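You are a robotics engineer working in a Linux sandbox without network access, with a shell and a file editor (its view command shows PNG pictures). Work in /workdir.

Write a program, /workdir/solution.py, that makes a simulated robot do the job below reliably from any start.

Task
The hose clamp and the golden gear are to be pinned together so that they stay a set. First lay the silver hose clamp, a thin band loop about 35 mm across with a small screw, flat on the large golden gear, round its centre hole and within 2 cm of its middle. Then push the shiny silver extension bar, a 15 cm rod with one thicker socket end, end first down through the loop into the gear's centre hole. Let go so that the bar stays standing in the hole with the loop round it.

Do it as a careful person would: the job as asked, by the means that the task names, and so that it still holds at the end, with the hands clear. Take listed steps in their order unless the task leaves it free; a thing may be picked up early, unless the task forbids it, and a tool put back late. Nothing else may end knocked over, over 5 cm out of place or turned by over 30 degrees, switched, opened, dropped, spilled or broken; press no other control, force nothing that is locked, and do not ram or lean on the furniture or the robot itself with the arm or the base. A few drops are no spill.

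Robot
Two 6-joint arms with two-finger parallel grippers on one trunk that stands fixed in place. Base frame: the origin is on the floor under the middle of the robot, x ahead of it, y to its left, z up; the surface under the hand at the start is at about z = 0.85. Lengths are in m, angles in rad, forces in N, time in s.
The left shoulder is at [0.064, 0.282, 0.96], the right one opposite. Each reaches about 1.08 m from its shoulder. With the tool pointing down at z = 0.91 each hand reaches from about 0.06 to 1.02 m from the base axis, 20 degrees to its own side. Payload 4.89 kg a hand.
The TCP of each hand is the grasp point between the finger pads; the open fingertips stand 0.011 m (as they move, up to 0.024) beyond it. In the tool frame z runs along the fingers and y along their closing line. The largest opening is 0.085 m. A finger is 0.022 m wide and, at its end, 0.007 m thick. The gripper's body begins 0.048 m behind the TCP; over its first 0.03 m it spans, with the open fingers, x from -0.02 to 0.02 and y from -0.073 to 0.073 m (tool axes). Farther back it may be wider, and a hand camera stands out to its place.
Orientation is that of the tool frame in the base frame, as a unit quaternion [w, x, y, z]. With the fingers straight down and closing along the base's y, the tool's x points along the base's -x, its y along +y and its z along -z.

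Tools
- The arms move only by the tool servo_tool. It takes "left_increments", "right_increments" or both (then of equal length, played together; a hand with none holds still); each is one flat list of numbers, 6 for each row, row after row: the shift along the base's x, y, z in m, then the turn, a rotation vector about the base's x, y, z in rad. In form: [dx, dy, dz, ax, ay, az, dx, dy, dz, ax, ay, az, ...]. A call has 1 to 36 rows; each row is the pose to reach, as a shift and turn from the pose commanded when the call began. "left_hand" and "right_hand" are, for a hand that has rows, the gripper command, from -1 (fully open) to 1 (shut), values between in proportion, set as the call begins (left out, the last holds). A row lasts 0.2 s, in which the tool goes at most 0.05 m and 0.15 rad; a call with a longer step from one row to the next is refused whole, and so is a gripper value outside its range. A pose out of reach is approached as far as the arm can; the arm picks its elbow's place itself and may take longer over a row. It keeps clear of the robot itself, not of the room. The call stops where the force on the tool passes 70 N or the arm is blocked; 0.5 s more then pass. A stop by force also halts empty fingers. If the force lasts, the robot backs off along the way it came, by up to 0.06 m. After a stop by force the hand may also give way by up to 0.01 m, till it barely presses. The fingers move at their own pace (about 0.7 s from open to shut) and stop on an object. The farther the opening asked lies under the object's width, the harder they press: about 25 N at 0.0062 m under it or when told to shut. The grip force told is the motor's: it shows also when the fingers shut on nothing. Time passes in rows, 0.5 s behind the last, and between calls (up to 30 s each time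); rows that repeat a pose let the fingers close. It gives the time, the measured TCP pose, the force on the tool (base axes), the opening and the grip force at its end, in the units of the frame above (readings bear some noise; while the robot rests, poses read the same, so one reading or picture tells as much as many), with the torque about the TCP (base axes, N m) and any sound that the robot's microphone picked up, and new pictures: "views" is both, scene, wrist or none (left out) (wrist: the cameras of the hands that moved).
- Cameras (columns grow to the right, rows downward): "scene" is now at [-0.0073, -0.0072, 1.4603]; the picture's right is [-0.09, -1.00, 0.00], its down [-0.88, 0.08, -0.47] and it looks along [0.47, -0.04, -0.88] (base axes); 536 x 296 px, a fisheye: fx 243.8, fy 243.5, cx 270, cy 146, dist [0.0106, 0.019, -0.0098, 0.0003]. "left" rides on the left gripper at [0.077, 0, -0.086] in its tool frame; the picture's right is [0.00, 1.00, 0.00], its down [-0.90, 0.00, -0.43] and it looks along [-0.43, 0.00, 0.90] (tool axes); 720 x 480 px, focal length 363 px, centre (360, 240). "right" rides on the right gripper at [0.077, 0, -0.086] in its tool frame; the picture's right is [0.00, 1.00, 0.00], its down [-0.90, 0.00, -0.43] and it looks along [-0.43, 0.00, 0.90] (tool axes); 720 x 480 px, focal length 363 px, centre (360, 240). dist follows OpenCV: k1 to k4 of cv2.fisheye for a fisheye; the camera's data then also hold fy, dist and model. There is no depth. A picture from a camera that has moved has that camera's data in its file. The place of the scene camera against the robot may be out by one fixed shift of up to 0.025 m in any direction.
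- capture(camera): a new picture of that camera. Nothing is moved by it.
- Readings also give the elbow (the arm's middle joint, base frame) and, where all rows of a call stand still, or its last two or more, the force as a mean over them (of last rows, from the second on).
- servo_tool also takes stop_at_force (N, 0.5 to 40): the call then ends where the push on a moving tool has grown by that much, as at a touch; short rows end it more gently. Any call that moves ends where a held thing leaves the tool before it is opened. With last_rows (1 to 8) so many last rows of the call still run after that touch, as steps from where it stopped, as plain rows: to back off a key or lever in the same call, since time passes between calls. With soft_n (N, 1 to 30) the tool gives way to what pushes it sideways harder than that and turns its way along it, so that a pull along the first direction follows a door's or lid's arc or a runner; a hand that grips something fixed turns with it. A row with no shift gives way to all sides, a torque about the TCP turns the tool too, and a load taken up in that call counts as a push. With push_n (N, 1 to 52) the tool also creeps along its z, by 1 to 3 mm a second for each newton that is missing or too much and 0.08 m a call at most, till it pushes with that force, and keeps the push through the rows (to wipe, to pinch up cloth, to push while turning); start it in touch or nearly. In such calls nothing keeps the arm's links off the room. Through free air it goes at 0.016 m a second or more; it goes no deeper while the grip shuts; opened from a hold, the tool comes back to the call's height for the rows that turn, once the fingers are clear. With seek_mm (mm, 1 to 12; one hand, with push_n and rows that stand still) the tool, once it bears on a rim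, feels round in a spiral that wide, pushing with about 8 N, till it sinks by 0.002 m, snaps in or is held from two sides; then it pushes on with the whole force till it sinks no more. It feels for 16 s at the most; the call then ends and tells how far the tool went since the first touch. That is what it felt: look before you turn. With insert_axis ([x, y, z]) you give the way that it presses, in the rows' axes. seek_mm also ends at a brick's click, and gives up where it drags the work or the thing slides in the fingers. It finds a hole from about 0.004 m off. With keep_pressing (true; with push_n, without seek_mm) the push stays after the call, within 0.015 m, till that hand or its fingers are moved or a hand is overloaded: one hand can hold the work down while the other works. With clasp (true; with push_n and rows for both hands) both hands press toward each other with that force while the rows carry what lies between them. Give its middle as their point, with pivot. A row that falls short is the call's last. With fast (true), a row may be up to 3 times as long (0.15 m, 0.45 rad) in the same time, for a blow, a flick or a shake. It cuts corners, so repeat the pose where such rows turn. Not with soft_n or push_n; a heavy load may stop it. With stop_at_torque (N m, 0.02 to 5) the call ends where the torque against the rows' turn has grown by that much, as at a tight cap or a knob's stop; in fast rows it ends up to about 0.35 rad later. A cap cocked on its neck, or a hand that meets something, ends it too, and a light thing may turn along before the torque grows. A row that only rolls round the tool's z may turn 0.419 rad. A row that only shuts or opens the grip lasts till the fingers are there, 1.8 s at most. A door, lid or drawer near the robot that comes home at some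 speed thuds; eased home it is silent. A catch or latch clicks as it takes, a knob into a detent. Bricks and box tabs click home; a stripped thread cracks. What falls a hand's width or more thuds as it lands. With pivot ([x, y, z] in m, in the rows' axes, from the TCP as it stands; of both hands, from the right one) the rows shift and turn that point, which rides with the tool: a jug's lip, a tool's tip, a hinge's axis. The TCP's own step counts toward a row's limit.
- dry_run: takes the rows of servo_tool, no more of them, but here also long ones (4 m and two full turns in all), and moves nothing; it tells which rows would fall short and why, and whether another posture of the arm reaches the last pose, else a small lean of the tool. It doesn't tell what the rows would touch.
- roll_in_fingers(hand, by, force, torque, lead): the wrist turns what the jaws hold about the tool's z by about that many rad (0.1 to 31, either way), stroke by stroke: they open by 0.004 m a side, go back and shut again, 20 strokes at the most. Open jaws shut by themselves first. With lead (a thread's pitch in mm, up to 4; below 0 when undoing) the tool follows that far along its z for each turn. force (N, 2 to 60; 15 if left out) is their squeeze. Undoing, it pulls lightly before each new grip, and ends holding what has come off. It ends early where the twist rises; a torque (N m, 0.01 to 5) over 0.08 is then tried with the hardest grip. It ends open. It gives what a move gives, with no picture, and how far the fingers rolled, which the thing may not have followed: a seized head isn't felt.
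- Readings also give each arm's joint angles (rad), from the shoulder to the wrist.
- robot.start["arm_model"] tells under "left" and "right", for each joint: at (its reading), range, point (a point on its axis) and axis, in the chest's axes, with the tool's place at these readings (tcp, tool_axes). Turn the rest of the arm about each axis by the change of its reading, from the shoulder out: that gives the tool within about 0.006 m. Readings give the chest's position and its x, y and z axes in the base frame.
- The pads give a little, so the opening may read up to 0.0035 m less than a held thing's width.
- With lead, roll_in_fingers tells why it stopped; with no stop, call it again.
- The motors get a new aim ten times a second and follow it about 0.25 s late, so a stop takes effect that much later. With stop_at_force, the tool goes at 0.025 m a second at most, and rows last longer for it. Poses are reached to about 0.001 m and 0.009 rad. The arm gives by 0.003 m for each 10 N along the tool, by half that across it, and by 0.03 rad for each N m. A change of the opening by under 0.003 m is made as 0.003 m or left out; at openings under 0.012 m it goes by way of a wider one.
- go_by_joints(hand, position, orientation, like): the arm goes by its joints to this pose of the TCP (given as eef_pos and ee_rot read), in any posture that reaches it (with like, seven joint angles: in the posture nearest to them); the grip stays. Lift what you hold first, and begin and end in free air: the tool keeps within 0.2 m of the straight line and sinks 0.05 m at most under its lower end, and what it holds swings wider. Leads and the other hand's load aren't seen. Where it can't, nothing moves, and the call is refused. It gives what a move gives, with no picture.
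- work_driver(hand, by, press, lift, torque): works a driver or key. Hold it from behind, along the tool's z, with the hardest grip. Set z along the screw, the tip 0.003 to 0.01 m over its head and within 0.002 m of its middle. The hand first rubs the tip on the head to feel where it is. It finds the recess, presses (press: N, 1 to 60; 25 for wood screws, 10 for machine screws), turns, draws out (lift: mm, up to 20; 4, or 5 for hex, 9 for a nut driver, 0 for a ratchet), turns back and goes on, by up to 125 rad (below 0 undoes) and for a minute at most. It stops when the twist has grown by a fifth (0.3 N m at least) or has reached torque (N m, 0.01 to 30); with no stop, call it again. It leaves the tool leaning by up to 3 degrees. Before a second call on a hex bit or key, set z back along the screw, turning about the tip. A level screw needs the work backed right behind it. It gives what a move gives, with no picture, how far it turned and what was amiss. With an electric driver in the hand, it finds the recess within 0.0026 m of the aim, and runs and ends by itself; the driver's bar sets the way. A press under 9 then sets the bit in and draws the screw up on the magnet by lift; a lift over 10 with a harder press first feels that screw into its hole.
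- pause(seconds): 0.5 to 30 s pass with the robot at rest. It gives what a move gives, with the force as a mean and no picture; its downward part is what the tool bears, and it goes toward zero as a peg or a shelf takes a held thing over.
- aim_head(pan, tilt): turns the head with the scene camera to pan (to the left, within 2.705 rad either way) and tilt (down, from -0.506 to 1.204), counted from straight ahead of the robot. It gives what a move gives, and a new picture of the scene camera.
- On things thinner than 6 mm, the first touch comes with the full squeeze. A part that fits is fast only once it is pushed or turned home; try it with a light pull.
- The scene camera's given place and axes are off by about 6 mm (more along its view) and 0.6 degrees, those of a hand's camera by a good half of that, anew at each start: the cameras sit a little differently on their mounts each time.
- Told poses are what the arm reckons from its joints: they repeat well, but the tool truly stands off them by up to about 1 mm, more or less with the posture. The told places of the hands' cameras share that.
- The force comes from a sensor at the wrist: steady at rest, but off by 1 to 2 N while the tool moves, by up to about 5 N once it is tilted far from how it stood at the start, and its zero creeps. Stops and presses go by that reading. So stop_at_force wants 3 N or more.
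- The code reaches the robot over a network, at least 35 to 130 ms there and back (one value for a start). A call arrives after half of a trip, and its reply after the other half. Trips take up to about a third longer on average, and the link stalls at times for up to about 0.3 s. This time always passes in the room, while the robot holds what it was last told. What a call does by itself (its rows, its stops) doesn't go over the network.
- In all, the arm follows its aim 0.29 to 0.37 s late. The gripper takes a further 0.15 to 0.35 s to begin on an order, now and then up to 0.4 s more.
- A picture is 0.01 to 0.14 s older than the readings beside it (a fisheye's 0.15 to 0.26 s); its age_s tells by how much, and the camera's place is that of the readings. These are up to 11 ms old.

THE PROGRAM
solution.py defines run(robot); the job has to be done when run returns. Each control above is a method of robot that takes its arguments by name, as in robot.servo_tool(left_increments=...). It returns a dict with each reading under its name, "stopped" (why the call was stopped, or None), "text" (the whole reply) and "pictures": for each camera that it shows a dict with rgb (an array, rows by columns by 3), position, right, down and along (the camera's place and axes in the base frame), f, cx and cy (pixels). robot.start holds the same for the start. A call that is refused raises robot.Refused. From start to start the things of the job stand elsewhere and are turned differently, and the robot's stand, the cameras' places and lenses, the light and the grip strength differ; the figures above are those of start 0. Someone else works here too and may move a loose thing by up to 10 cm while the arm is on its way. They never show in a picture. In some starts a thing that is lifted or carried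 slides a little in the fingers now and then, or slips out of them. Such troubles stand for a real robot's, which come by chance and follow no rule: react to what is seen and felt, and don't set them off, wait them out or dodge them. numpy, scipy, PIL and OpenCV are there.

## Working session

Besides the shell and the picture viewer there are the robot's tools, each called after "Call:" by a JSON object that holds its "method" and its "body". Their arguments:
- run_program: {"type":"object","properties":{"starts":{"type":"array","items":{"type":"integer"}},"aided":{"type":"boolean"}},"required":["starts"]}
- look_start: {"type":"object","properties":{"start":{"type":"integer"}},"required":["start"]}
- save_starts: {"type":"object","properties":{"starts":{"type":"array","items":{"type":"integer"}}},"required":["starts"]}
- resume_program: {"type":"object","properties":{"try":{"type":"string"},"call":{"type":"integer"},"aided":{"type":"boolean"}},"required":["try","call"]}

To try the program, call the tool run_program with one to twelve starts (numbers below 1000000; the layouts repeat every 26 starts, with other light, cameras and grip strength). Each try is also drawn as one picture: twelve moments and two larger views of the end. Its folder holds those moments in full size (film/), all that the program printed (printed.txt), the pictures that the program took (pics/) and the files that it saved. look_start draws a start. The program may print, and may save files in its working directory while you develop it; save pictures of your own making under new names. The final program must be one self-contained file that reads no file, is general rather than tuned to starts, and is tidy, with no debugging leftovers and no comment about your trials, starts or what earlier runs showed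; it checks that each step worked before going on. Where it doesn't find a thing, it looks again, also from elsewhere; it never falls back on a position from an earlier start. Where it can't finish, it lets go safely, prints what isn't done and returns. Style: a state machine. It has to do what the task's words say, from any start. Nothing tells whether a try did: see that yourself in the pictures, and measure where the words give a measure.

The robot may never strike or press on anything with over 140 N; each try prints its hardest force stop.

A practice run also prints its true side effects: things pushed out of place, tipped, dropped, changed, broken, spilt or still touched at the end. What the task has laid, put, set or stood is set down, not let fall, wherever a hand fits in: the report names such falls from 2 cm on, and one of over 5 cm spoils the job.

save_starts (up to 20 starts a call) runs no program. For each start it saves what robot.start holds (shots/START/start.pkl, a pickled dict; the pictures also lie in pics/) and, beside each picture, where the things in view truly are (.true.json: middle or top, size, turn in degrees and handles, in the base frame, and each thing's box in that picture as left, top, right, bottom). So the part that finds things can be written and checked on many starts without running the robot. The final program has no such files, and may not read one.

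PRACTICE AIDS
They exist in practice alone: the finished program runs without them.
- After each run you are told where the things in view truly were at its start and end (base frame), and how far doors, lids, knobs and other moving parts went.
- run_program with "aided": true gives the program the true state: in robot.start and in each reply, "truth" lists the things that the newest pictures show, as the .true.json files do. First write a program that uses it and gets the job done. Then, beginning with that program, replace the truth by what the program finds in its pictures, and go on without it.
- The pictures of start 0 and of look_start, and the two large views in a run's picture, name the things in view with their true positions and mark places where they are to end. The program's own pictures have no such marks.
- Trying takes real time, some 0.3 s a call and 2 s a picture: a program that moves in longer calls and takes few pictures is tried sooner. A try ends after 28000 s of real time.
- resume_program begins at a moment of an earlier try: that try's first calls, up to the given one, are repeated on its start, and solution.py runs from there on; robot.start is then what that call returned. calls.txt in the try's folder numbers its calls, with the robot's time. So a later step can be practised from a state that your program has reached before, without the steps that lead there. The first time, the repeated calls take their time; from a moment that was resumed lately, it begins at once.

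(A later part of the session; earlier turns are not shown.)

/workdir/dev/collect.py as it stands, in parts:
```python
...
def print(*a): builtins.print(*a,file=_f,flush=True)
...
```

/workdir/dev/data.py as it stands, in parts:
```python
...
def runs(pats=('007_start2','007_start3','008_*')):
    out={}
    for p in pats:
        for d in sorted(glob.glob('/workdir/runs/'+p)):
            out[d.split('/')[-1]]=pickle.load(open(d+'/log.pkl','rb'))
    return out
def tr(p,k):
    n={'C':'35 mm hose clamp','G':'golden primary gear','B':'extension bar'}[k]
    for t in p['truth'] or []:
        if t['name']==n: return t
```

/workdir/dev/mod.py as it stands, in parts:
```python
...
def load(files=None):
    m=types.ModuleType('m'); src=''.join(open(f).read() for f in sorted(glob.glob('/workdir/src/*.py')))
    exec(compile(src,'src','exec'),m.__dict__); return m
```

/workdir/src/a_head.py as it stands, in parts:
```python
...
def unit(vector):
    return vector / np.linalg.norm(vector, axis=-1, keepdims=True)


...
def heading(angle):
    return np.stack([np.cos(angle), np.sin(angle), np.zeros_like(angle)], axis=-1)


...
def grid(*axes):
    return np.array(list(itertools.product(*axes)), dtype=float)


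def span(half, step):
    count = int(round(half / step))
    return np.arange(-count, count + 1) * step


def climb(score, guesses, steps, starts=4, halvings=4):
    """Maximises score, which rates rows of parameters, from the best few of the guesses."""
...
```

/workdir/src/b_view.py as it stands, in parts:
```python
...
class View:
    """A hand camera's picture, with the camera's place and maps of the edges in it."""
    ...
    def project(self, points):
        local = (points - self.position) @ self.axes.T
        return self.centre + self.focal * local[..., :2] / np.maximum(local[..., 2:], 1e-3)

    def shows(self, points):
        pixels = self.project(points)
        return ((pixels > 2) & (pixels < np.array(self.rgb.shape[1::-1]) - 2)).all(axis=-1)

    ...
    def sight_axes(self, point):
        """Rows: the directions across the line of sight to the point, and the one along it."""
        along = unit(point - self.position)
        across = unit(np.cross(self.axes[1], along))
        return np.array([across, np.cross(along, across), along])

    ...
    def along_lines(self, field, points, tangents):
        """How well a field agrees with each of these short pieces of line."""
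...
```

```bash
cd /workdir && cat dev/collect.py && cat dev/kin.py dev/mod.py dev/t_gear.py dev/data.py dev/mont.py dev/rect.py dev/logm.py; nproc; free -g
```

```text
import numpy as np, cv2, pickle
from scipy.spatial.transform import Rotation as Rot
DOWN=np.array([[-1,0,0],[0,1,0],[0,0,-1.]])
CAM=np.array([0.077,0,-0.086])
def turn(v): return Rot.from_rotvec(v).as_matrix()
def attitude(yaw,tilt): return turn([0,0,yaw])@turn([0,-tilt,0])@DOWN
def head(a): return np.array([np.cos(a),np.sin(a),0])
UP=np.array([0,0,1.])
LOG=[];TR={}
import builtins
_f=open('trace.txt','w')
def print(*a): builtins.print(*a,file=_f,flush=True)
class Arm:
    def __init__(s,robot,side):
        s.robot=robot; s.side=side; s.upd(robot.start); s.yaw=0.; s.tilt=0.; s.aim=s.p.copy(); s.aimR=s.R
        s.base=np.array(robot.start['arm_model'][side]['point'][0])
    def upd(s,r):
        s.r=r
        s.p=np.array(r[s.side+'_eef_pos']); q=r[s.side+'_ee_rot']; s.R=Rot.from_quat([q[1],q[2],q[3],q[0]]).as_matrix()
    def az(s,p): return np.arctan2(p[1]-s.base[1],p[0]-s.base[0])
    def move(s,p=None,yaw=None,tilt=None,grip=None,step=0.04,ang=0.12,hold=1,**kw):
        p=s.aim if p is None else np.array(p,float); yaw=s.yaw if yaw is None else yaw; tilt=s.tilt if tilt is None else tilt
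        n=int(max(1,np.ceil(np.linalg.norm(p-s.aim)/step),np.ceil(np.hypot(yaw-s.yaw,tilt-s.tilt)/ang)))
        poses=[(s.aim+(p-s.aim)*t,attitude(s.yaw+(yaw-s.yaw)*t,s.tilt+(tilt-s.tilt)*t)) for t in np.arange(1,n+1)/n]
        poses+=[poses[-1]]*hold
        p0,R0=s.aim,s.aimR; y0,t0=s.yaw,s.tilt
        for k in range(0,len(poses),20):
            ch=poses[k:k+20]
            rows=[np.r_[q-p0,Rot.from_matrix(R@R0.T).as_rotvec()] for q,R in ch]
            a={s.side+'_increments':[float(v) for v in np.ravel(rows)]}
            if grip is not None: a[s.side+'_hand']=grip
            r=s.robot.servo_tool(**a,**kw); s.upd(r); p0,R0=ch[-1]
            if r['stopped']: print('STOP',r['stopped']); break
        s.yaw,s.tilt=yaw,tilt
        s.aimR=attitude(yaw,tilt)
        if r['stopped'] and 'measured' in r['stopped']:
            s.aim=s.p.copy(); s.aimR=s.R
            s.yaw=near(np.arctan2(-s.R[0,1],s.R[1,1]),(y0+yaw)/2); s.tilt=np.arctan2(s.R[:,2]@head(s.yaw),-s.R[2,2])
        elif r['stopped'] and np.linalg.norm(p-s.aim)>1e-6:
            u=(p-s.aim)/np.linalg.norm(p-s.aim); s.aim=s.aim+u*((s.p-s.aim)@u)
        else: s.aim=p
        if np.linalg.norm(s.aim-s.p)>0.004: print('SHORT',r['text'][-300:]); s.aim=s.p.copy()
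        print(s.side,'t',r['clock'],'to',p.round(4),round(yaw,2),round(tilt,2),'err mm',((s.p-p)*1000).round(1),'rot',Rot.from_matrix(s.R@attitude(yaw,tilt).T).as_rotvec().round(3),'F',r[s.side+'_wrist_force'],'M',r[s.side+'_moment'],'open',r[s.side+'_opening'],r[s.side+'_gripper_force'],r[s.side+'_joint angles'])
        return r
    def snap(s,tag):
        r=s.robot.capture(camera=s.side); pic=dict(r['pictures'][s.side]); pic.update(tag=tag,p=s.p,R=s.R,side=s.side,truth=r.get('truth')); pic['opening']=s.r[s.side+'_opening']; LOG.append(pic)
        for t in r['truth']: TR[t['name']]=t
        if r.get('truth'): print('   ',tag,[(t['name'],t['centre'],t['yaw'],t['tilt'],t['foot_top_z']) for t in r['truth'] if t['name'] in('35 mm hose clamp','golden primary gear','extension bar')])
        if 0.005<pic['opening']<0.04 and s.r[s.side+'_gripper_force']>5:
            t=TR['extension bar' if pic['opening']<0.02 else '35 mm hose clamp']; print('INHAND',tag,(s.R.T@(t['centre']-s.p)*1000).round(0),t['foot_top_z'],pic['opening'])
        return r
    def look(s,pt,dist,yaw,tilt,off=-0.2):
        R=attitude(yaw,tilt)
        d=R@(np.array([-0.43,0,0.90])+off*np.array([-0.9,0,-0.43])); d/=np.linalg.norm(d)
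        return s.move(pt-d*dist-R@CAM,yaw,tilt)
def gripcmd(w): return float(np.clip(1-2*w/0.0853,-1,1))
def near(a,ref,per=2*np.pi): return a-per*np.round((a-ref)/per)
def run(robot):
    try: job(robot)
    finally: pickle.dump(LOG,open('log.pkl','wb'))
def job(robot):
    TR.update({t['name']:t for t in robot.start['truth']})
    L=Arm(robot,'left');R=Arm(robot,'right')
    G=lambda: np.r_[TR['golden primary gear']['centre'][:2],0.871]
    sa=lambda: np.radians(TR['35 mm hose clamp']['yaw'])
    C=lambda: np.array(TR['35 mm hose clamp']['centre'])-0.0033*head(sa())
    B=lambda: np.array(TR['extension bar']['centre'])
    ba=lambda: np.radians(TR['extension bar']['yaw'])
    L.look(np.array([0.64,0.22,0.85]),0.36,0,-0.25,-0.2); L.snap('survey')
    R.look(np.array([0.64,-0.25,0.85]),0.36,0,-0.25,-0.2); R.snap('survey')
    R.move([0.42,-0.52,1.12],0,0)
    L.look(G(),0.2,L.az(G()),-0.1,-0.2); L.snap('gear')
    L.look(C(),0.2,L.az(C()),-0.1,-0.2); L.snap('clamp')
    for k in range(3):
        yaw=near(sa()+0.17,L.az(C()),np.pi)
        L.move(np.r_[C()[:2],0.92],yaw,0,grip=gripcmd(0.05)); L.snap('preclamp')
        L.move(np.r_[C()[:2],0.885]); L.move(np.r_[C()[:2],0.865],step=0.002,stop_at_force=3); L.move(L.aim+0.002*UP)
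        r=L.move(grip=1,hold=5)
        L.move(L.aim+0.04*UP,step=0.02); L.snap('heldclamp')
        if L.r['left_opening']>0.02: r=L.move(np.r_[G()[:2],0.915],near(yaw,L.az(G()),np.pi),step=0.03); L.snap('overgear')
        if L.r['left_opening']>0.02: break
        L.move(L.aim+0.06*UP,grip=-1); L.snap('lost')
    L.move(np.r_[G()[:2],0.902]); L.move(np.r_[G()[:2],0.88],step=0.002,stop_at_force=3); L.snap('touch')
    L.move(grip=gripcmd(0.05),hold=4)
    L.move(L.aim+0.06*UP)
    L.look(G(),0.16,L.az(G()),-0.1,-0.2); L.snap('on')
    L.move([0.42,0.5,1.12],0,0,grip=-1)
    R.look(B(),0.22,R.az(B()),-0.1,-0.2); R.snap('bar')
    th=np.radians(35)
    for k in range(3):
        yaw=R.az(B())+np.clip(near(ba()-R.az(B()),-0.17),-3.1,2.75)
        Rg=attitude(yaw,-th); corner=np.array([-0.011,0,0.0243])
        tgt=lambda: np.r_[B()[:2],0.851]-0.01*head(ba())-Rg@corner
        R.move(tgt()+0.1*UP,yaw,-th,grip=gripcmd(0.035))
        R.move(tgt()+0.05*UP); R.snap('prebar')
        R.move(tgt()+0.01*UP); R.move(tgt()-0.01*UP,step=0.002,stop_at_force=3); R.move(R.aim+0.002*UP)
        R.move(grip=1,hold=5); R.snap('bar0')
        tip=R.R.T@(np.r_[B()[:2],0.859]-0.075*head(ba())-R.p); print('tip',tip)
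        R.move(R.aim+0.06*UP,step=0.02); R.snap('bar1')
        ya=(R.az(G())+L.az(G()))/2+np.pi/4; ti=np.pi/2-th; Ri=attitude(ya,ti)
        if R.r['right_opening']>0.005: R.move(G()+0.035*UP-Ri@tip-0.1*head(ya),ya,ti); R.snap('ready')
        if R.r['right_opening']>0.005: break
        R.move(R.aim+0.06*UP,grip=-1,tilt=0); R.snap('lost')
    else: return
    L.look(G()+0.03*UP,0.25,ya-np.pi/2,0.4,0.0); L.snap('sideready')
    R.move(G()+0.035*UP-Ri@tip); R.snap('bar35'); L.snap('side35')
    if R.r['right_opening']<0.005: return
    R.move(G()+0.018*UP-Ri@tip); R.snap('bar18'); L.snap('side18')
    if R.r['right_opening']<0.005: return
    R.move(R.aim+np.r_[(G()-B())[:2],0]); R.move(R.aim-0.045*UP,step=0.002,stop_at_force=4); print('tip z',(R.p+R.R@tip)[2]); R.snap('in'); L.snap('sidein')
    R.move(grip=gripcmd(0.05),hold=5)
    R.move(R.aim-0.07*head(ya)+0.04*UP,step=0.02); R.snap('end'); L.snap('sideend')
import numpy as np,pickle,time
from scipy.spatial.transform import Rotation as Rot
from lib1 import *
class Kin:
    def __init__(s,start,side):
        m=start['arm_model'][side]
        s.use=[i for i,(lo,hi) in enumerate(m['range']) if hi>lo]
        A=np.array(start['chest axes']).T; o=np.array(start['chest position'])
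        s.at=np.array(m['at'])[s.use]; s.range=np.array(m['range'])[s.use]
        s.point=np.array(m['point'])[s.use]@A.T+o; s.axis=np.array(m['axis'])[s.use]@A.T
        s.tcp=A@m['tcp']+o; s.R=A@np.array(m['tool_axes']).T
    def fk(s,q):
        R=np.eye(3);t=np.zeros(3);P=[];A=[]
        for p,a,T in zip(s.point,s.axis,turn(s.axis*(q-s.at)[:,None])):
            P.append(R@p+t);A.append(R@a)
            t=t+R@(p-T@p);R=R@T
        return R@s.tcp+t,R@s.R,np.array(P),np.array(A)
    def ik(s,q,p,R):
        for _ in range(25):
            x,X,P,A=s.fk(q)
            e=np.r_[p-x,Rot.from_matrix(R@X.T).as_rotvec()]
            if np.abs(e).max()<5e-4: return q
            J=np.vstack([np.cross(A,x-P).T,A.T])
            d=J.T@np.linalg.solve(J@J.T+1e-5*np.eye(6),e)
            q=q+d*min(1,0.3/np.abs(d).max())
        return None
    def solve(s,p,yaw,tilt):
        q=s.at; x=s.tcp
        mid=np.array([0.5,s.point[0][1]*0.5,1.0])
        for t in np.linspace(0.25,1,4):
            q=s.ik(q,mid,attitude(yaw*t,tilt*t))
            if q is None: return None
        return s.ik(q,p,attitude(yaw,tilt))
if __name__=='__main__':
    st=pickle.load(open('/workdir/shots/0/start.pkl','rb'))
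    K={k:Kin(st,k) for k in('left','right')}
    print(K['right'].range)
    for (x,y) in [(0.55,-0.2),(0.65,-0.2),(0.72,-0.3),(0.77,-0.14),(0.77,-0.08),(0.66,0.01),(0.68,-0.46),(0.8,0.05)]:
      for side in ('right','left'):
        k=K[side]; az=np.arctan2(y-k.point[0][1],x-k.point[0][0]); s=''
        for d in np.arange(-190,191,5):
            best='.'
            for th,ch in((40,'4'),(35,'5'),(30,'3'),(25,'2'),(0,'0')):
                yaw=az+np.radians(d); R=attitude(yaw,-np.radians(th))
                q=k.solve(np.array([x,y,0.90])-R@[-0.011,0,0.024],yaw,-np.radians(th))
                if q is not None and (q>k.range[:,0]+0.05).all() and (q<k.range[:,1]-0.05).all() and q[2]>0.35: best=ch;break
            s+=best
        print(x,y,side[0],s)
import glob,types
def load(files=None):
    m=types.ModuleType('m'); src=''.join(open(f).read() for f in sorted(glob.glob('/workdir/src/*.py')))
    exec(compile(src,'src','exec'),m.__dict__); return m
import sys,time; sys.path.insert(0,'/workdir/dev')
from data import *; import mod; m=mod.load()
out={}
for n,L in runs(('004*','007_start2','007_start3','008_*')).items():
    G=np.r_[tr(L[2],'G')['centre'][:2],0.871]; s=n[4:]; res=[]
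    for p in L:
        if p['tag'] in('gear','overgear','touch','on','bar18','bar3','side','side3','sideready','side18','sideend'):
            v=m.View(p); t=time.time(); g,val,ph=m.fit_gear(v,G); t=time.time()-t
            res.append((p,g,val,ph)); s+=f" | {p['tag'][:6]} {val:.2f} {np.degrees(ph)%45:.0f} "+','.join('%.1f'%x for x in p['R'].T@(g-G)*1000)
    print(s,round(t,1)); out[n]=(G,res)
pickle.dump(out,open('/tmp/gearfits.pkl','wb'))
import pickle,glob,numpy as np,cv2,sys
sys.path.insert(0,'/workdir/dev')
from mont import mont
def runs(pats=('007_start2','007_start3','008_*')):
    out={}
    for p in pats:
        for d in sorted(glob.glob('/workdir/runs/'+p)):
            out[d.split('/')[-1]]=pickle.load(open(d+'/log.pkl','rb'))
    return out
def tr(p,k):
    n={'C':'35 mm hose clamp','G':'golden primary gear','B':'extension bar'}[k]
    for t in p['truth'] or []:
        if t['name']==n: return t
import sys,cv2,numpy as np
def mont(ims,cols,out,scale=1.0):
    ims=[cv2.resize(i,None,fx=scale,fy=scale,interpolation=cv2.INTER_AREA if scale<1 else cv2.INTER_CUBIC) if scale!=1 else i for i in ims]
    h=max(i.shape[0] for i in ims);w=max(i.shape[1] for i in ims)
    rows=(len(ims)+cols-1)//cols
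    M=np.zeros((rows*h,cols*w,3),np.uint8)
    for k,i in enumerate(ims):
        if i.ndim==2: i=cv2.cvtColor(i,cv2.COLOR_GRAY2BGR)
        M[k//cols*h:k//cols*h+i.shape[0],k%cols*w:k%cols*w+i.shape[1]]=i
    cv2.imwrite(out,M)
if __name__=='__main__':
    ims=[]
    for f in sys.argv[4:]:
        i=cv2.imread(f); cv2.putText(i,f.split('/')[-1][:-4],(5,25),0,0.8,(0,0,255),2); ims.append(i)
    mont(ims,int(sys.argv[2]),sys.argv[1],float(sys.argv[3]))
import numpy as np,cv2,json,pickle
def load(path):
    p=json.load(open(path+'.json')); p={k:(np.array(v) if isinstance(v,list) else v) for k,v in p.items()}
    p['rgb']=cv2.imread(path+'.png')[:,:,::-1].copy(); return p
def proj(p,X):
    d=np.asarray(X)-p['position']; z=d@p['along']
    return np.stack([p['cx']+p['f']*(d@p['right'])/z,p['cy']+p['f']*(d@p['down'])/z],-1)
def rect(p,c,z,half,res):
    n=int(half/res); g=np.arange(-n,n+1)*res
    X=np.stack(np.broadcast_arrays(c[0]+g[:,None],c[1]+g[None,:],z),-1)
    uv=proj(p,X).astype(np.float32)-0.5
    return cv2.remap(np.ascontiguousarray(p['rgb'][:,:,::-1]),uv[...,0],uv[...,1],cv2.INTER_CUBIC)
def ticks(im,res,step=0.005):
    n=im.shape[0]//2
    for k in range(-int(n*res/step),int(n*res/step)+1):
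        q=int(round(n+k*step/res)); cv2.line(im,(q,n-4),(q,n+4),(0,0,255),1); cv2.line(im,(n-4,q),(n+4,q),(0,0,255),1)
    return im
import sys,pickle,cv2; sys.path.insert(0,'/workdir/dev')
from mont import mont
L=pickle.load(open(sys.argv[1],'rb'))
idx=eval(sys.argv[4]) if len(sys.argv)>4 else range(len(L))
ims=[]
for k in idx:
    i=L[k]['rgb'][:,:,::-1].copy(); cv2.putText(i,f"{k} {L[k].get('tag','')} {L[k]['side']}",(5,25),0,0.8,(0,0,255),2); ims.append(i)
mont(ims,int(sys.argv[2]),'/tmp/a.png',float(sys.argv[3]))
2
               total        used        free      shared  buff/cache   available
Mem:               3           0           3           0           0           3
Swap:              0           0           0
```

```bash
cd /workdir && python dev/logm.py runs/008_start5/log.pkl 4 0.65 && python - <<'E'
import pickle
L=pickle.load(open('/workdir/runs/008_start5/log.pkl','rb'))
print([(i,p['tag'],p['side']) for i,p in enumerate(L)])
print({k:v for k,v in L[0].items() if k not in('rgb','truth')})
E
```

```text
[(0, 'survey', 'left'), (1, 'survey', 'right'), (2, 'gear', 'left'), (3, 'clamp', 'left'), (4, 'preclamp', 'left'), (5, 'heldclamp', 'left'), (6, 'overgear', 'left'), (7, 'touch', 'left'), (8, 'on', 'left'), (9, 'bar', 'right'), (10, 'prebar', 'right'), (11, 'bar0', 'right'), (12, 'bar1', 'right'), (13, 'ready', 'right'), (14, 'sideready', 'left'), (15, 'bar35', 'right'), (16, 'side35', 'left'), (17, 'bar18', 'right'), (18, 'side18', 'left'), (19, 'in', 'right'), (20, 'sidein', 'left'), (21, 'end', 'right'), (22, 'sideend', 'left')]
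{'position': array([0.6404, 0.2223, 1.2088]), 'right': array([3.e-04, 1.e+00, 4.e-03]), 'down': array([ 0.9801, -0.001 ,  0.1984]), 'along': array([ 0.1984,  0.0038, -0.9801]), 'f': 362.8, 'cx': 360.0, 'cy': 240.0, 'age_s': 0.03, 'tag': 'survey', 'p': array([0.6937, 0.2208, 1.1073]), 'R': array([[-0.96971571, -0.0014932 , -0.24423187],
       [-0.00247799,  0.99998999,  0.00372499],
       [ 0.24422387,  0.00421738, -0.96970971]]), 'side': 'left', 'opening': 0.0852}
```

View /tmp/a.png

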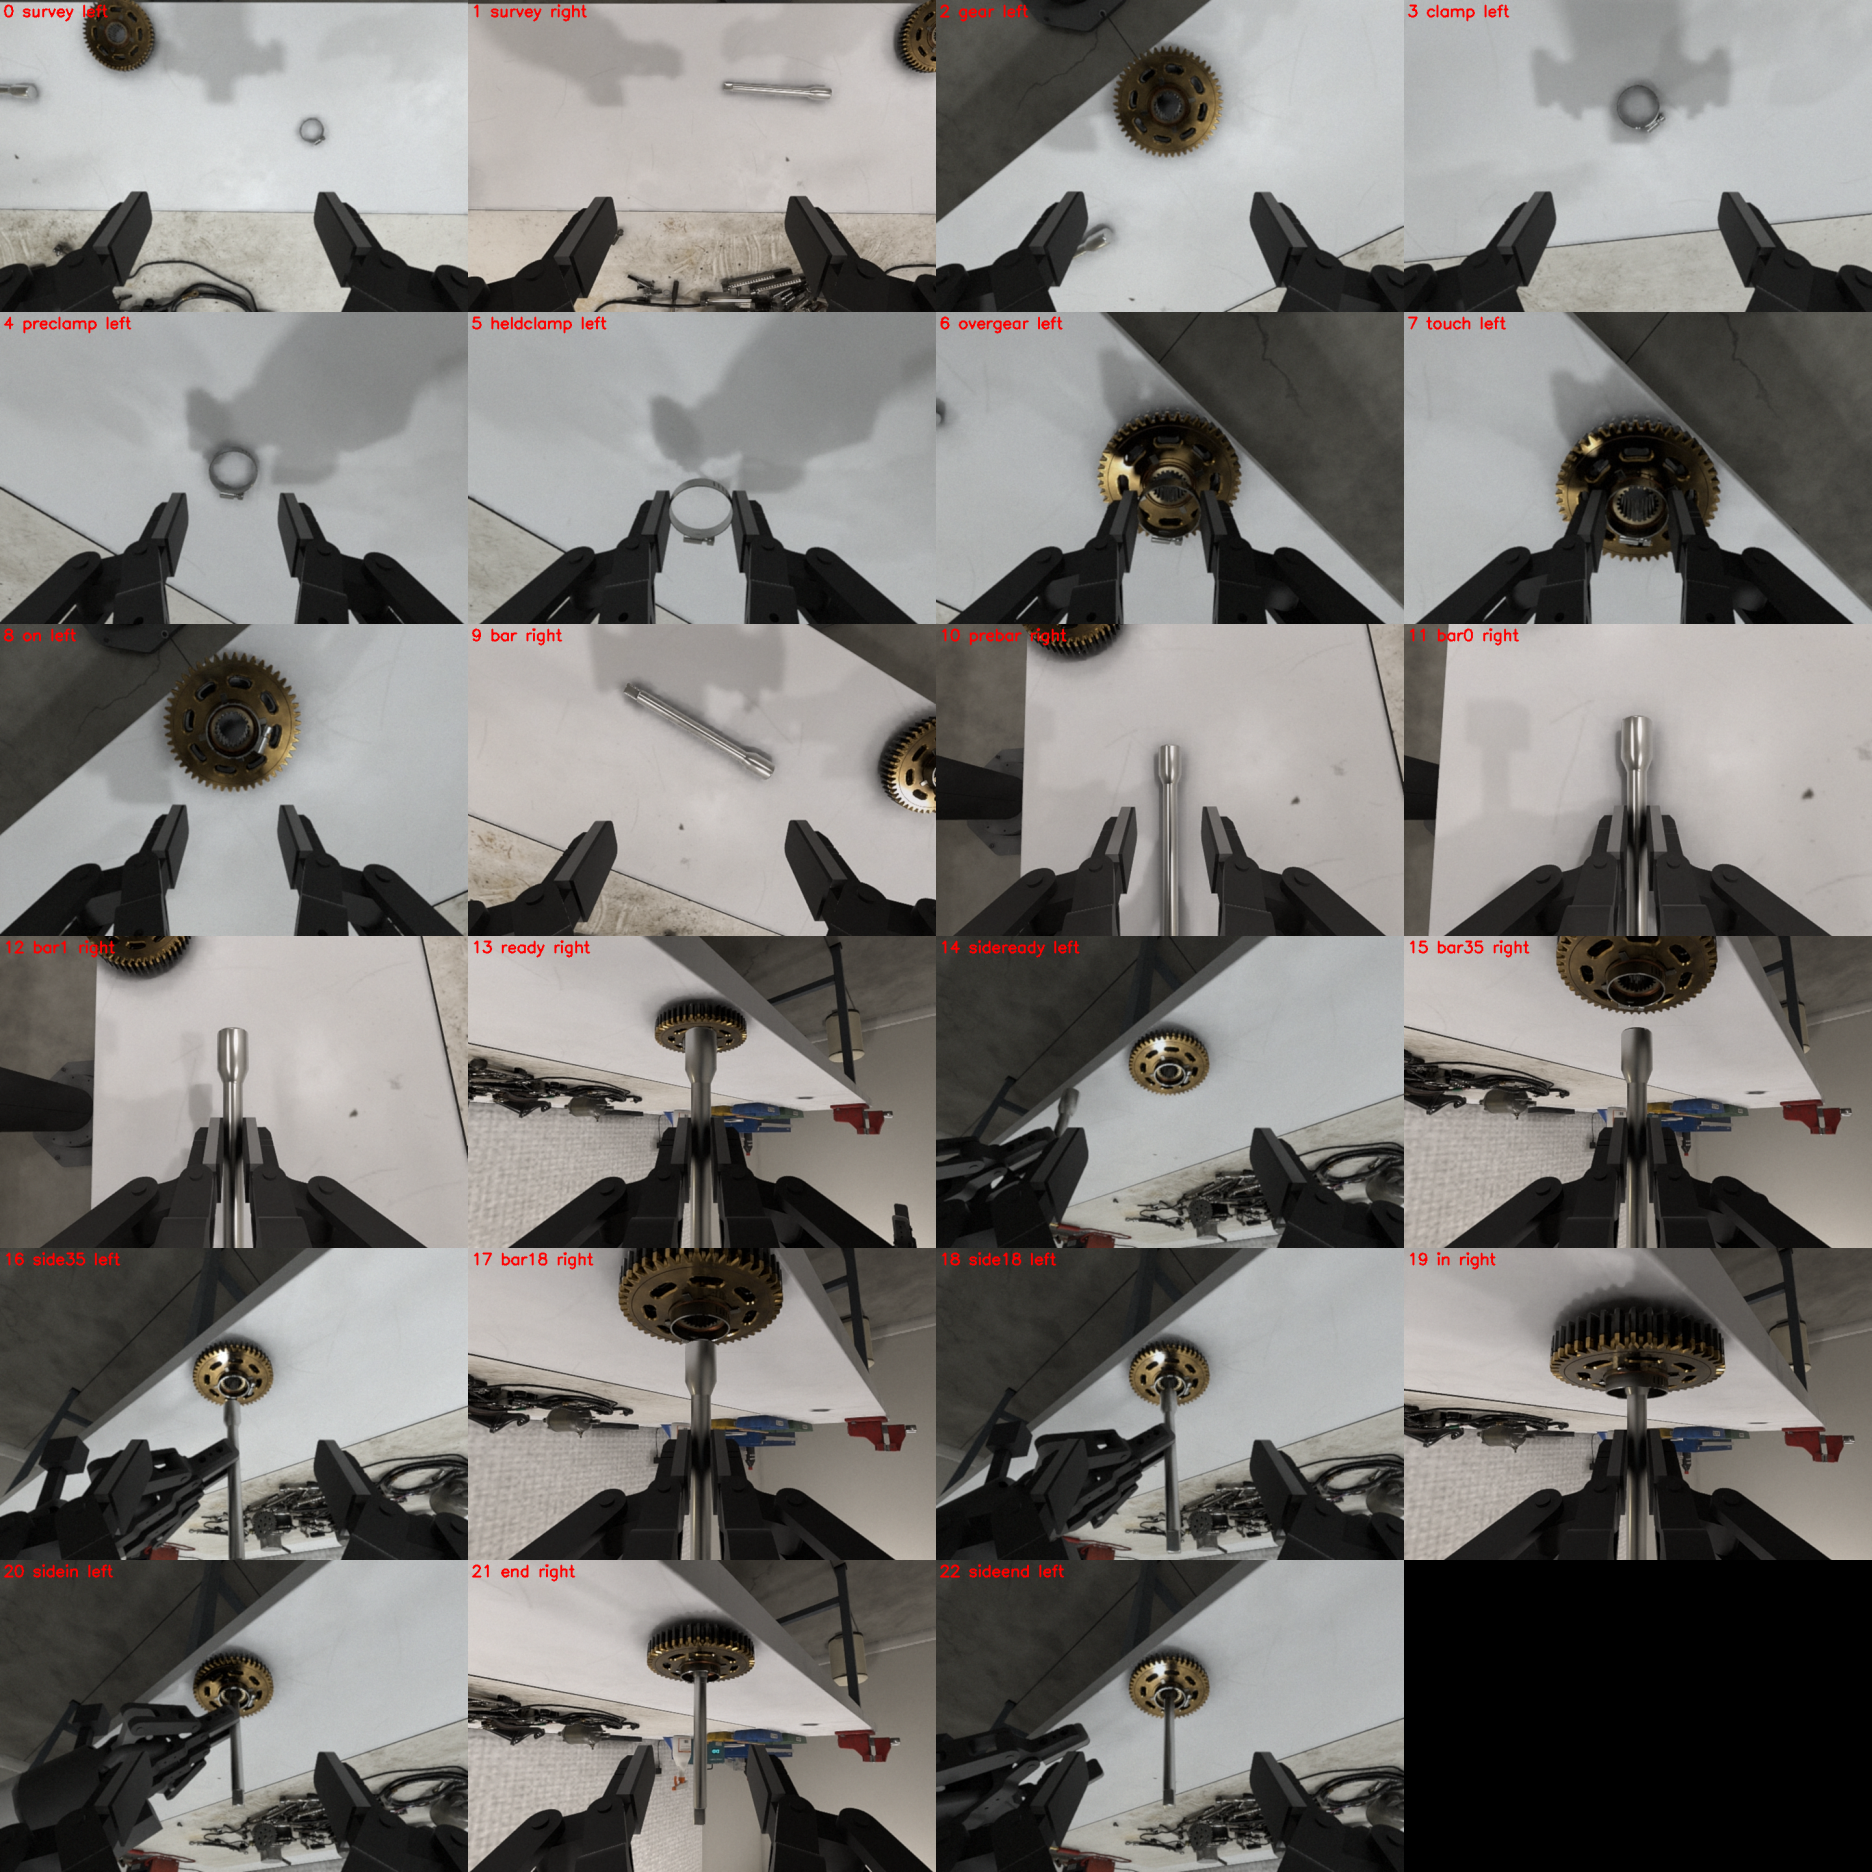

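```bash
cd /workdir && cat > src/c_gear.py <<'E'


# ---------------------------------------------------------------- the gear

def gear_pattern():
    """Points and tangents along the flanks of the 48 teeth and round the 8 slots of the gear's top."""
    points, tangents = [], []
    for tooth in np.arange(48) * np.pi / 24:
        out, side = heading(tooth), heading(tooth + np.pi / 2)
        for sign, radius in itertools.product((-1, 1), (TR0, TR1)):
            points.append(radius * out + sign * (FL0 + FL1 * (0.0441 - radius)) * side)
            tangents.append(unit(out - sign * FL1 * side))
    for slot in np.arange(8) * np.pi / 4 + SLP:
        for radius, offset in itertools.product((SL0, SL1), np.linspace(-SLW, SLW, 5)):
            points.append(radius * heading(slot + offset))
            tangents.append(heading(slot + offset + np.pi / 2))
        for offset, radius in itertools.product((-SLA, SLA), (-0.0006, 0.0006)):
            points.append(((SL0 + SL1) / 2 + radius) * heading(slot + offset))
            tangents.append(heading(slot + offset))
    return np.array(points), np.array(tangents)


def gear_rings():
    """The part of the pattern that looks alike however the gear is turned."""
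    angles = np.arange(40) * np.pi / 20
    out, side = heading(angles), heading(angles + np.pi / 2)
    return (np.concatenate([TR0 * out, TR1 * out, SL0 * out[::2], SL1 * out[1::2]]),
            np.concatenate([out, out, side[::2], side[1::2]]))

TR0, TR1, FL0, FL1, SL0, SL1, SLA, SLP, SLW = 0.0432, 0.0450, 0.0013, 0.33, 0.0265, 0.0328, 0.262, 0.0, 0.14
GEAR_POINTS, GEAR_TANGENTS = gear_pattern()
RING_POINTS, RING_TANGENTS = gear_rings()


def spun(vectors, angles):
    cos, sin = np.cos(angles)[:, None], np.sin(angles)[:, None]
    x, y = vectors[:, 0], vectors[:, 1]
    return np.stack([cos * x - sin * y, sin * x + cos * y, 0 * cos * x], axis=-1)


def fit_gear(view, guess, reach=0.006, full=False):
    """The middle of the gear's top, near the guess, and how well the picture bears it out."""
    axes = view.sight_axes(guess)

    def rate_rings(rows):
        points = (guess + rows @ axes)[:, None] + RING_POINTS
        return view.along_lines(view.soft_edges, points, RING_TANGENTS).mean(axis=1)

    def rate(rows):
        points = (guess + rows[:, :3] @ axes)[:, None] + spun(GEAR_POINTS, rows[:, 3])
        return view.along_lines(view.edges, points, spun(GEAR_TANGENTS, rows[:, 3])).mean(axis=1)

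    shifts = span(reach, 0.001)
    _, rough = climb(rate_rings, grid(shifts, shifts, span(reach, 0.003)), (0.0005, 0.0005, 0.002), 2, 1)
    near = span(0.0014, 0.0007)
    guesses = grid(near, near, span(0.004, 0.004), np.arange(36) * np.pi / 144) + np.append(rough, 0)
    value, best = climb(rate, guesses, (0.0004, 0.0004, 0.0015, 0.008), 6, 3)
    if full: return guess + best[:3] @ axes, value, best[3], rough - best[:3]
    return guess + best[:3] @ axes, value / max(view.shows(guess + GEAR_POINTS).mean(), 0.5)
E
cat > dev/t_gear.py <<'E'
import sys,time; sys.path.insert(0,'/workdir/dev')
from data import *; import mod; m=mod.load()
out={}
for n,L in runs(('004*','007_start2','007_start3','008_*')).items():
    G=np.r_[tr(L[2],'G')['centre'][:2],0.871]; s=n[4:]; res=[]
    for p in L:
        if p['tag'] in('gear','overgear','touch','on','bar18','bar3','side','side3','sideready','side18','sideend'):
            v=m.View(p); t=time.time(); g,val,ph,d=m.fit_gear(v,G,0.01,True); t=time.time()-t
            res.append((p,g,val,ph)); s+=f" | {p['tag'][:6]} {val:.2f} {np.degrees(ph)%45:.0f} "+','.join('%.1f'%x for x in d*1000)
    print(s,round(t,1)); out[n]=(G,res)
pickle.dump(out,open('/tmp/gearfits.pkl','wb'))
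E
python dev/t_gear.py
```

```text
start0 | gear 0.59 16 0.0,-0.0,0.2 | gear 0.51 16 0.2,0.3,0.9 | gear 0.46 16 0.1,0.3,0.8 | gear 0.45 16 -0.1,-0.0,0.7 | gear 0.34 16 0.0,-0.4,-1.2 | gear 0.43 16 0.1,0.1,1.8 | touch 0.30 16 0.1,0.5,1.3 | on 0.56 16 -0.1,0.0,0.9 | on 0.44 16 -0.1,0.1,1.3 | on 0.28 16 0.0,-0.5,-0.7 | side 0.37 16 0.1,-0.1,1.1 | bar3 0.29 17 0.2,0.2,0.0 | side3 0.34 16 -0.2,-0.2,1.6 0.3
start2 | gear 0.54 42 0.1,0.2,1.7 | overge 0.25 42 0.2,0.5,2.4 | touch 0.29 42 -0.5,0.6,1.9 | on 0.51 42 0.1,0.3,1.3 | sidere 0.43 42 -0.1,-0.3,0.0 | bar18 0.30 43 0.4,0.0,1.1 | side18 0.39 42 -0.1,-0.4,1.1 | sideen 0.40 42 -0.1,-0.4,1.7 0.3
start3 | gear 0.61 4 -0.1,0.1,-0.4 | overge 0.27 4 0.2,0.3,-2.4 | touch 0.25 4 -0.3,0.6,0.8 | on 0.58 4 -0.1,0.1,1.1 | sidere 0.37 4 0.0,0.2,-0.8 | bar18 0.28 4 -0.4,0.6,-0.3 | side18 0.32 4 0.2,-1.2,4.9 | sideen 0.34 4 0.5,-1.5,7.0 0.3
start1 | gear 0.46 15 0.0,0.0,2.1 | overge 0.28 15 -0.1,-0.8,-3.6 | touch 0.31 15 -0.6,-0.4,-2.8 | on 0.43 15 0.1,0.0,0.0 | sidere 0.45 15 0.2,0.1,0.3 | bar18 0.28 15 0.1,0.3,-0.4 | side18 0.37 15 0.2,-0.1,1.1 | sideen 0.37 15 0.0,0.2,0.8 0.3
start11 | gear 0.56 9 0.3,0.4,0.4 | overge 0.20 10 -0.5,-0.0,-0.2 | touch 0.31 9 0.2,0.3,0.9 | on 0.53 9 0.2,0.4,0.9 | sidere 0.26 2 -1.4,-4.1,7.5 | bar18 0.17 9 -0.2,2.3,10.9 | side18 0.27 10 -0.1,-0.1,-0.2 | sideen 0.29 10 -0.2,0.2,-0.9 0.3
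start12 | gear 0.57 4 0.1,-0.1,0.8 | overge 0.27 4 0.2,0.4,-1.7 | touch 0.26 4 0.3,0.4,0.4 | on 0.53 4 0.1,0.2,0.9 | sidere 0.39 4 0.4,0.3,0.9 | bar18 0.32 4 0.3,0.5,2.0 | side18 0.30 4 0.2,-0.3,3.7 | sideen 0.34 4 -0.1,-0.1,2.8 0.3
start13 | gear 0.55 7 0.1,0.1,1.5 | overge 0.24 7 0.2,0.1,1.1 | touch 0.30 7 0.4,0.0,0.8 | on 0.52 7 0.1,-0.1,2.1 | sidere 0.43 7 0.2,0.1,0.1 | bar18 0.30 8 -0.1,0.2,2.3 | side18 0.38 7 0.3,0.1,0.5 | sideen 0.38 7 -0.0,-0.2,1.3 0.3
start4 | gear 0.52 21 0.1,0.2,1.3 | overge 0.22 20 -0.4,0.3,-2.8 | touch 0.28 20 -0.2,1.1,0.6 | on 0.52 21 0.2,0.3,1.3 | sidere 0.45 21 0.2,-0.1,0.7 | bar18 0.27 21 -0.4,0.5,0.9 | side18 0.38 21 0.1,-0.2,2.1 | sideen 0.41 21 0.0,-0.1,1.9 0.3
start5 | gear 0.58 44 0.0,-0.1,0.6 | overge 0.27 44 0.1,0.6,0.2 | touch 0.28 44 0.5,0.8,0.9 | on 0.54 44 0.1,0.1,0.6 | sidere 0.36 44 0.0,-0.1,0.4 | bar18 0.31 44 -0.1,0.1,1.1 | side18 0.28 44 -0.3,-0.0,1.0 | sideen 0.31 44 -0.0,-0.1,-0.1 0.4
start6 | gear 0.49 34 -0.1,0.1,1.9 | overge 0.24 34 -0.2,0.7,1.3 | touch 0.28 34 -0.4,0.2,0.8 | on 0.51 34 -0.1,0.4,1.3 | sidere 0.45 34 -0.1,-0.0,-0.1 | bar18 0.30 35 -0.1,0.0,2.1 | side18 0.38 35 -0.2,-0.5,2.0 | sideen 0.42 34 -0.2,-0.2,1.2 0.3
start7 | gear 0.55 6 0.0,0.2,1.5 | overge 0.22 6 0.2,0.7,2.1 | touch 0.29 6 -0.0,0.9,0.7 | on 0.53 6 0.3,0.4,1.5 | sidere 0.40 6 -0.2,-0.0,1.6 | bar18 0.31 6 0.0,0.2,1.1 | side18 0.32 6 -0.2,0.0,0.6 | sideen 0.36 6 -0.1,0.2,0.0 0.3
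start8 | gear 0.57 34 0.2,0.0,1.5 | overge 0.32 34 0.0,0.1,0.6 | touch 0.31 34 -0.4,0.0,1.1 | on 0.54 34 -0.0,0.2,0.7 | sidere 0.48 33 0.1,0.0,0.1 | bar18 0.28 34 -0.1,0.3,0.4 | side18 0.42 33 -0.1,-0.1,1.7 | sideen 0.41 33 0.2,-0.1,1.7 0.3
```

```bash
cd /workdir && cat > dev/tune_gear.py <<'E'
import sys,time; sys.path.insert(0,'/workdir/dev')
from data import *; import mod; m=mod.load()
from scipy.optimize import minimize
out=pickle.load(open('/tmp/gearfits.pkl','rb'))
items=[]
for n,(G,res) in out.items():
    for p,g,val,ph in res:
        if p['tag'] in('gear','on','sideready','bar18','overgear') and val>0.24 and '11' not in n:
            v=m.View(p); e=v.edges
            uv=v.project(g); x0,y0=np.maximum((uv-170).astype(int),0)
            del v.__dict__['levels']; v.__dict__['edges']=e.astype(np.float32); v.rgb=v.rgb[:,:,:1].astype(np.uint8)
            items.append([v,g,ph,p['tag']])
print(len(items))
names='FL0 FL1 SL0 SL1 SLA SLP'.split(); sc=np.array([2e-4,0.1,3e-4,3e-4,0.02,0.01])
def setp(x):
    for k,v in zip(names,x): setattr(m,k,v)
    m.GEAR_POINTS,m.GEAR_TANGENTS=m.gear_pattern()
def score(v,g,ph,rows):
    pts=(g+rows[:,:3]@v.sight_axes(g))[:,None]+m.spun(m.GEAR_POINTS,ph+rows[:,3])
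    return v.along_lines(v.edges,pts,m.spun(m.GEAR_TANGENTS,ph+rows[:,3]))
x=np.array([getattr(m,k) for k in names])
for it in range(3):
    def f(z):
        setp(x+z*sc); return -np.mean([score(v,g,ph,np.zeros((1,4))).mean() for v,g,ph,t in items])
    r=minimize(f,np.zeros(6),method='Powell',options=dict(xtol=0.05,ftol=1e-4)); x=x+r.x*sc; setp(x); print(x.round(5),r.fun)
    for I in items:
        v,g,ph,t=I
        val,b=m.climb(lambda rows:score(v,g,ph,rows).mean(1),np.zeros((1,4)),(0.0003,0.0003,0.001,0.005),1,3)
        I[1]=g+b[:3]@v.sight_axes(g); I[2]=ph+b[3]
S=np.array([score(v,g,ph,np.zeros((1,4)))[0] for v,g,ph,t in items]); T=np.array([t for *_,t in items])
for t in set(T): 
    s=S[T==t].mean(0); print(t,'teeth',s[:192].reshape(48,4).mean(0).round(2),'slots',s[192:].reshape(8,14).mean(0).round(2))
E
python dev/tune_gear.py
```

```text
57
[ 0.00136  0.37576  0.0265   0.03235  0.25659 -0.00076] -0.430650133955793
[ 0.0014   0.37401  0.0265   0.0323   0.25584 -0.00062] -0.4418077476376484
[ 0.00142  0.37043  0.0265   0.0323   0.25583 -0.00062] -0.44273353882335464
sideready teeth [0.41 0.39 0.4  0.33] slots [0.47 0.49 0.53 0.54 0.48 0.57 0.66 0.7  0.6  0.55 0.31 0.4  0.29 0.4 ]
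bar18 teeth [0.32 0.31 0.37 0.32] slots [0.38 0.39 0.42 0.41 0.39 0.47 0.46 0.41 0.48 0.49 0.21 0.24 0.28 0.31]
gear teeth [0.57 0.61 0.59 0.62] slots [0.51 0.59 0.54 0.56 0.46 0.41 0.44 0.48 0.48 0.43 0.34 0.33 0.31 0.39]
on teeth [0.61 0.62 0.59 0.59] slots [0.46 0.53 0.49 0.56 0.47 0.31 0.37 0.4  0.41 0.32 0.34 0.31 0.31 0.32]
overgear teeth [0.23 0.28 0.21 0.26] slots [0.39 0.4  0.37 0.32 0.36 0.14 0.17 0.26 0.2  0.16 0.17 0.16 0.23 0.18]
```

```bash
cd /workdir && sed -i 's/^TR0, TR1.*/TR0, TR1, FL0, FL1, SL0, SL1, SLA, SLP, SLW = 0.0432, 0.0450, 0.0014, 0.37, 0.0265, 0.0323, 0.256, 0.0, 0.14/' src/c_gear.py && python dev/t_gear.py >/tmp/o.txt && cat > dev/cal_gear.py <<'E'
import sys,time; sys.path.insert(0,'/workdir/dev')
from data import *; import mod; m=mod.load()
out=pickle.load(open('/tmp/gearfits.pkl','rb'))
for n,(G,res) in out.items():
    res=[r for r in res if r[0]['side']=='left' and r[2]>0.2]
    A=[];b=[]
    for p,g,val,ph in res:
        ax=m.View(p).sight_axes(g); w=np.array([1,1,0.1])[:,None]
        A.append(w*(ax@p['R'])); b.append(w[:,0]*(ax@(G-g)))
    d=np.linalg.lstsq(np.vstack(A),np.concatenate(b),rcond=None)[0]
    s=n[4:]+' '+str((d*1000).round(1))
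    for p,g,val,ph in res:
        ax=m.View(p).sight_axes(g); s+=f" | {p['tag'][:6]} {val:.2f} "+','.join('%.1f'%x for x in ax@(g+p['R']@d-G)*1000)
    print(s)
E
python dev/cal_gear.py
```

```text
start0 [-2.7 -0.5  0.6] | gear 0.65 0.2,0.8,0.9 | gear 0.54 0.4,1.2,0.6 | gear 0.42 -0.8,-0.4,-0.3 | gear 0.44 0.3,-0.8,-2.9 | gear 0.34 0.3,-0.2,-1.3 | gear 0.41 -0.6,0.5,-1.7 | touch 0.28 -0.3,-0.4,-1.1 | on 0.64 0.2,0.7,1.1 | on 0.43 0.3,-0.7,-2.8 | on 0.27 0.2,-0.5,-2.4 | side 0.39 0.0,-0.2,-3.2 | side3 0.36 -0.0,-0.1,-3.8
start2 [-3.5 -1.   1.7] | gear 0.58 0.0,0.5,-0.8 | overge 0.24 -0.0,0.1,-2.0 | touch 0.29 -0.3,0.1,-1.3 | on 0.54 -0.1,0.9,-1.0 | sidere 0.42 0.1,-0.6,-2.6 | side18 0.38 0.2,-0.5,-3.1 | sideen 0.40 0.1,-0.5,-3.1
start3 [ 0.4 -2.6 -1.2] | gear 0.64 -0.3,0.8,-0.0 | overge 0.26 0.5,0.6,0.9 | touch 0.25 0.7,0.0,-0.5 | on 0.61 -0.0,0.7,-0.2 | sidere 0.39 -0.3,-0.7,-1.7 | side18 0.34 -0.2,-0.7,-2.3 | sideen 0.36 -0.3,-0.7,-1.6
start1 [-3.6 -1.1 -0.2] | gear 0.51 0.1,0.8,2.5 | overge 0.27 -0.8,1.1,6.2 | touch 0.27 -0.8,1.0,6.8 | on 0.48 -0.2,1.1,2.6 | sidere 0.44 0.5,-1.0,0.7 | side18 0.36 0.5,-1.4,0.7 | sideen 0.37 0.6,-1.5,1.2
start11 [-2.1 -2.7  0.6] | gear 0.56 -0.2,0.5,1.0 | overge 0.21 0.6,0.3,0.3 | touch 0.27 0.5,0.3,0.3 | on 0.56 -0.4,0.7,1.0 | sidere 0.34 -0.2,-0.6,0.1 | side18 0.28 -0.1,-0.6,-1.5 | sideen 0.31 -0.2,-0.6,-0.6
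start12 [ 3.  -0.5 -9.6] | gear 0.59 0.2,0.1,-2.5 | overge 0.23 1.0,0.0,-1.4 | touch 0.24 0.8,-0.8,-3.4 | on 0.57 -0.3,0.6,-2.0 | sidere 0.42 -0.6,0.2,-4.4 | side18 0.32 -0.5,-0.0,-4.6 | sideen 0.37 -0.6,-0.0,-4.8
start13 [ 0.4 -1.7  1.1] | gear 0.61 0.2,0.8,0.2 | overge 0.22 -0.9,0.3,-0.8 | touch 0.27 -1.0,0.4,-0.3 | on 0.55 -0.0,1.0,-0.5 | sidere 0.43 0.6,-0.8,-0.2 | side18 0.37 0.5,-0.8,-1.5 | sideen 0.40 0.6,-0.8,-1.3
start4 [-2.6 -2.8  2.7] | gear 0.57 -0.2,0.3,0.4 | overge 0.21 0.7,0.2,-0.2 | touch 0.27 0.3,-0.3,-0.4 | on 0.56 -0.1,-0.1,1.1 | sidere 0.45 -0.2,-0.1,-2.4 | side18 0.39 -0.1,-0.0,-2.7 | sideen 0.42 -0.3,-0.0,-2.5
start5 [-4.4 -1.   0. ] | gear 0.59 0.3,0.7,3.9 | overge 0.25 -0.0,1.4,5.1 | touch 0.26 -0.4,0.8,5.6 | on 0.57 -0.0,0.8,4.5 | sidere 0.38 0.1,-1.1,2.4 | side18 0.30 0.0,-1.3,1.5 | sideen 0.33 0.1,-1.2,1.3
start6 [ 2.6  1.9 -0.8] | gear 0.53 -0.8,0.3,-2.3 | overge 0.24 1.6,-0.4,-2.4 | touch 0.26 1.7,-0.4,-1.9 | on 0.53 -0.5,0.2,-1.7 | sidere 0.43 -0.8,0.1,-3.8 | side18 0.37 -0.6,0.0,-4.5 | sideen 0.41 -0.6,0.0,-4.5
start7 [-6.4 -0.2  8.4] | gear 0.59 0.0,0.7,1.5 | overge 0.21 0.7,0.9,1.6 | touch 0.28 0.2,0.3,3.0 | on 0.56 0.1,0.8,2.1 | sidere 0.41 -0.5,-0.7,-0.5 | side18 0.33 -0.2,-1.0,-0.6 | sideen 0.37 -0.3,-0.9,-0.2
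start8 [-0.1 -0.  -3.7] | gear 0.61 -0.2,0.8,-0.5 | overge 0.28 0.1,0.2,-1.7 | touch 0.29 0.1,0.3,-0.9 | on 0.57 -0.2,0.8,-0.5 | sidere 0.49 -0.0,-0.6,-1.9 | side18 0.43 0.1,-0.7,-2.6 | sideen 0.43 0.1,-0.7,-2.1
```

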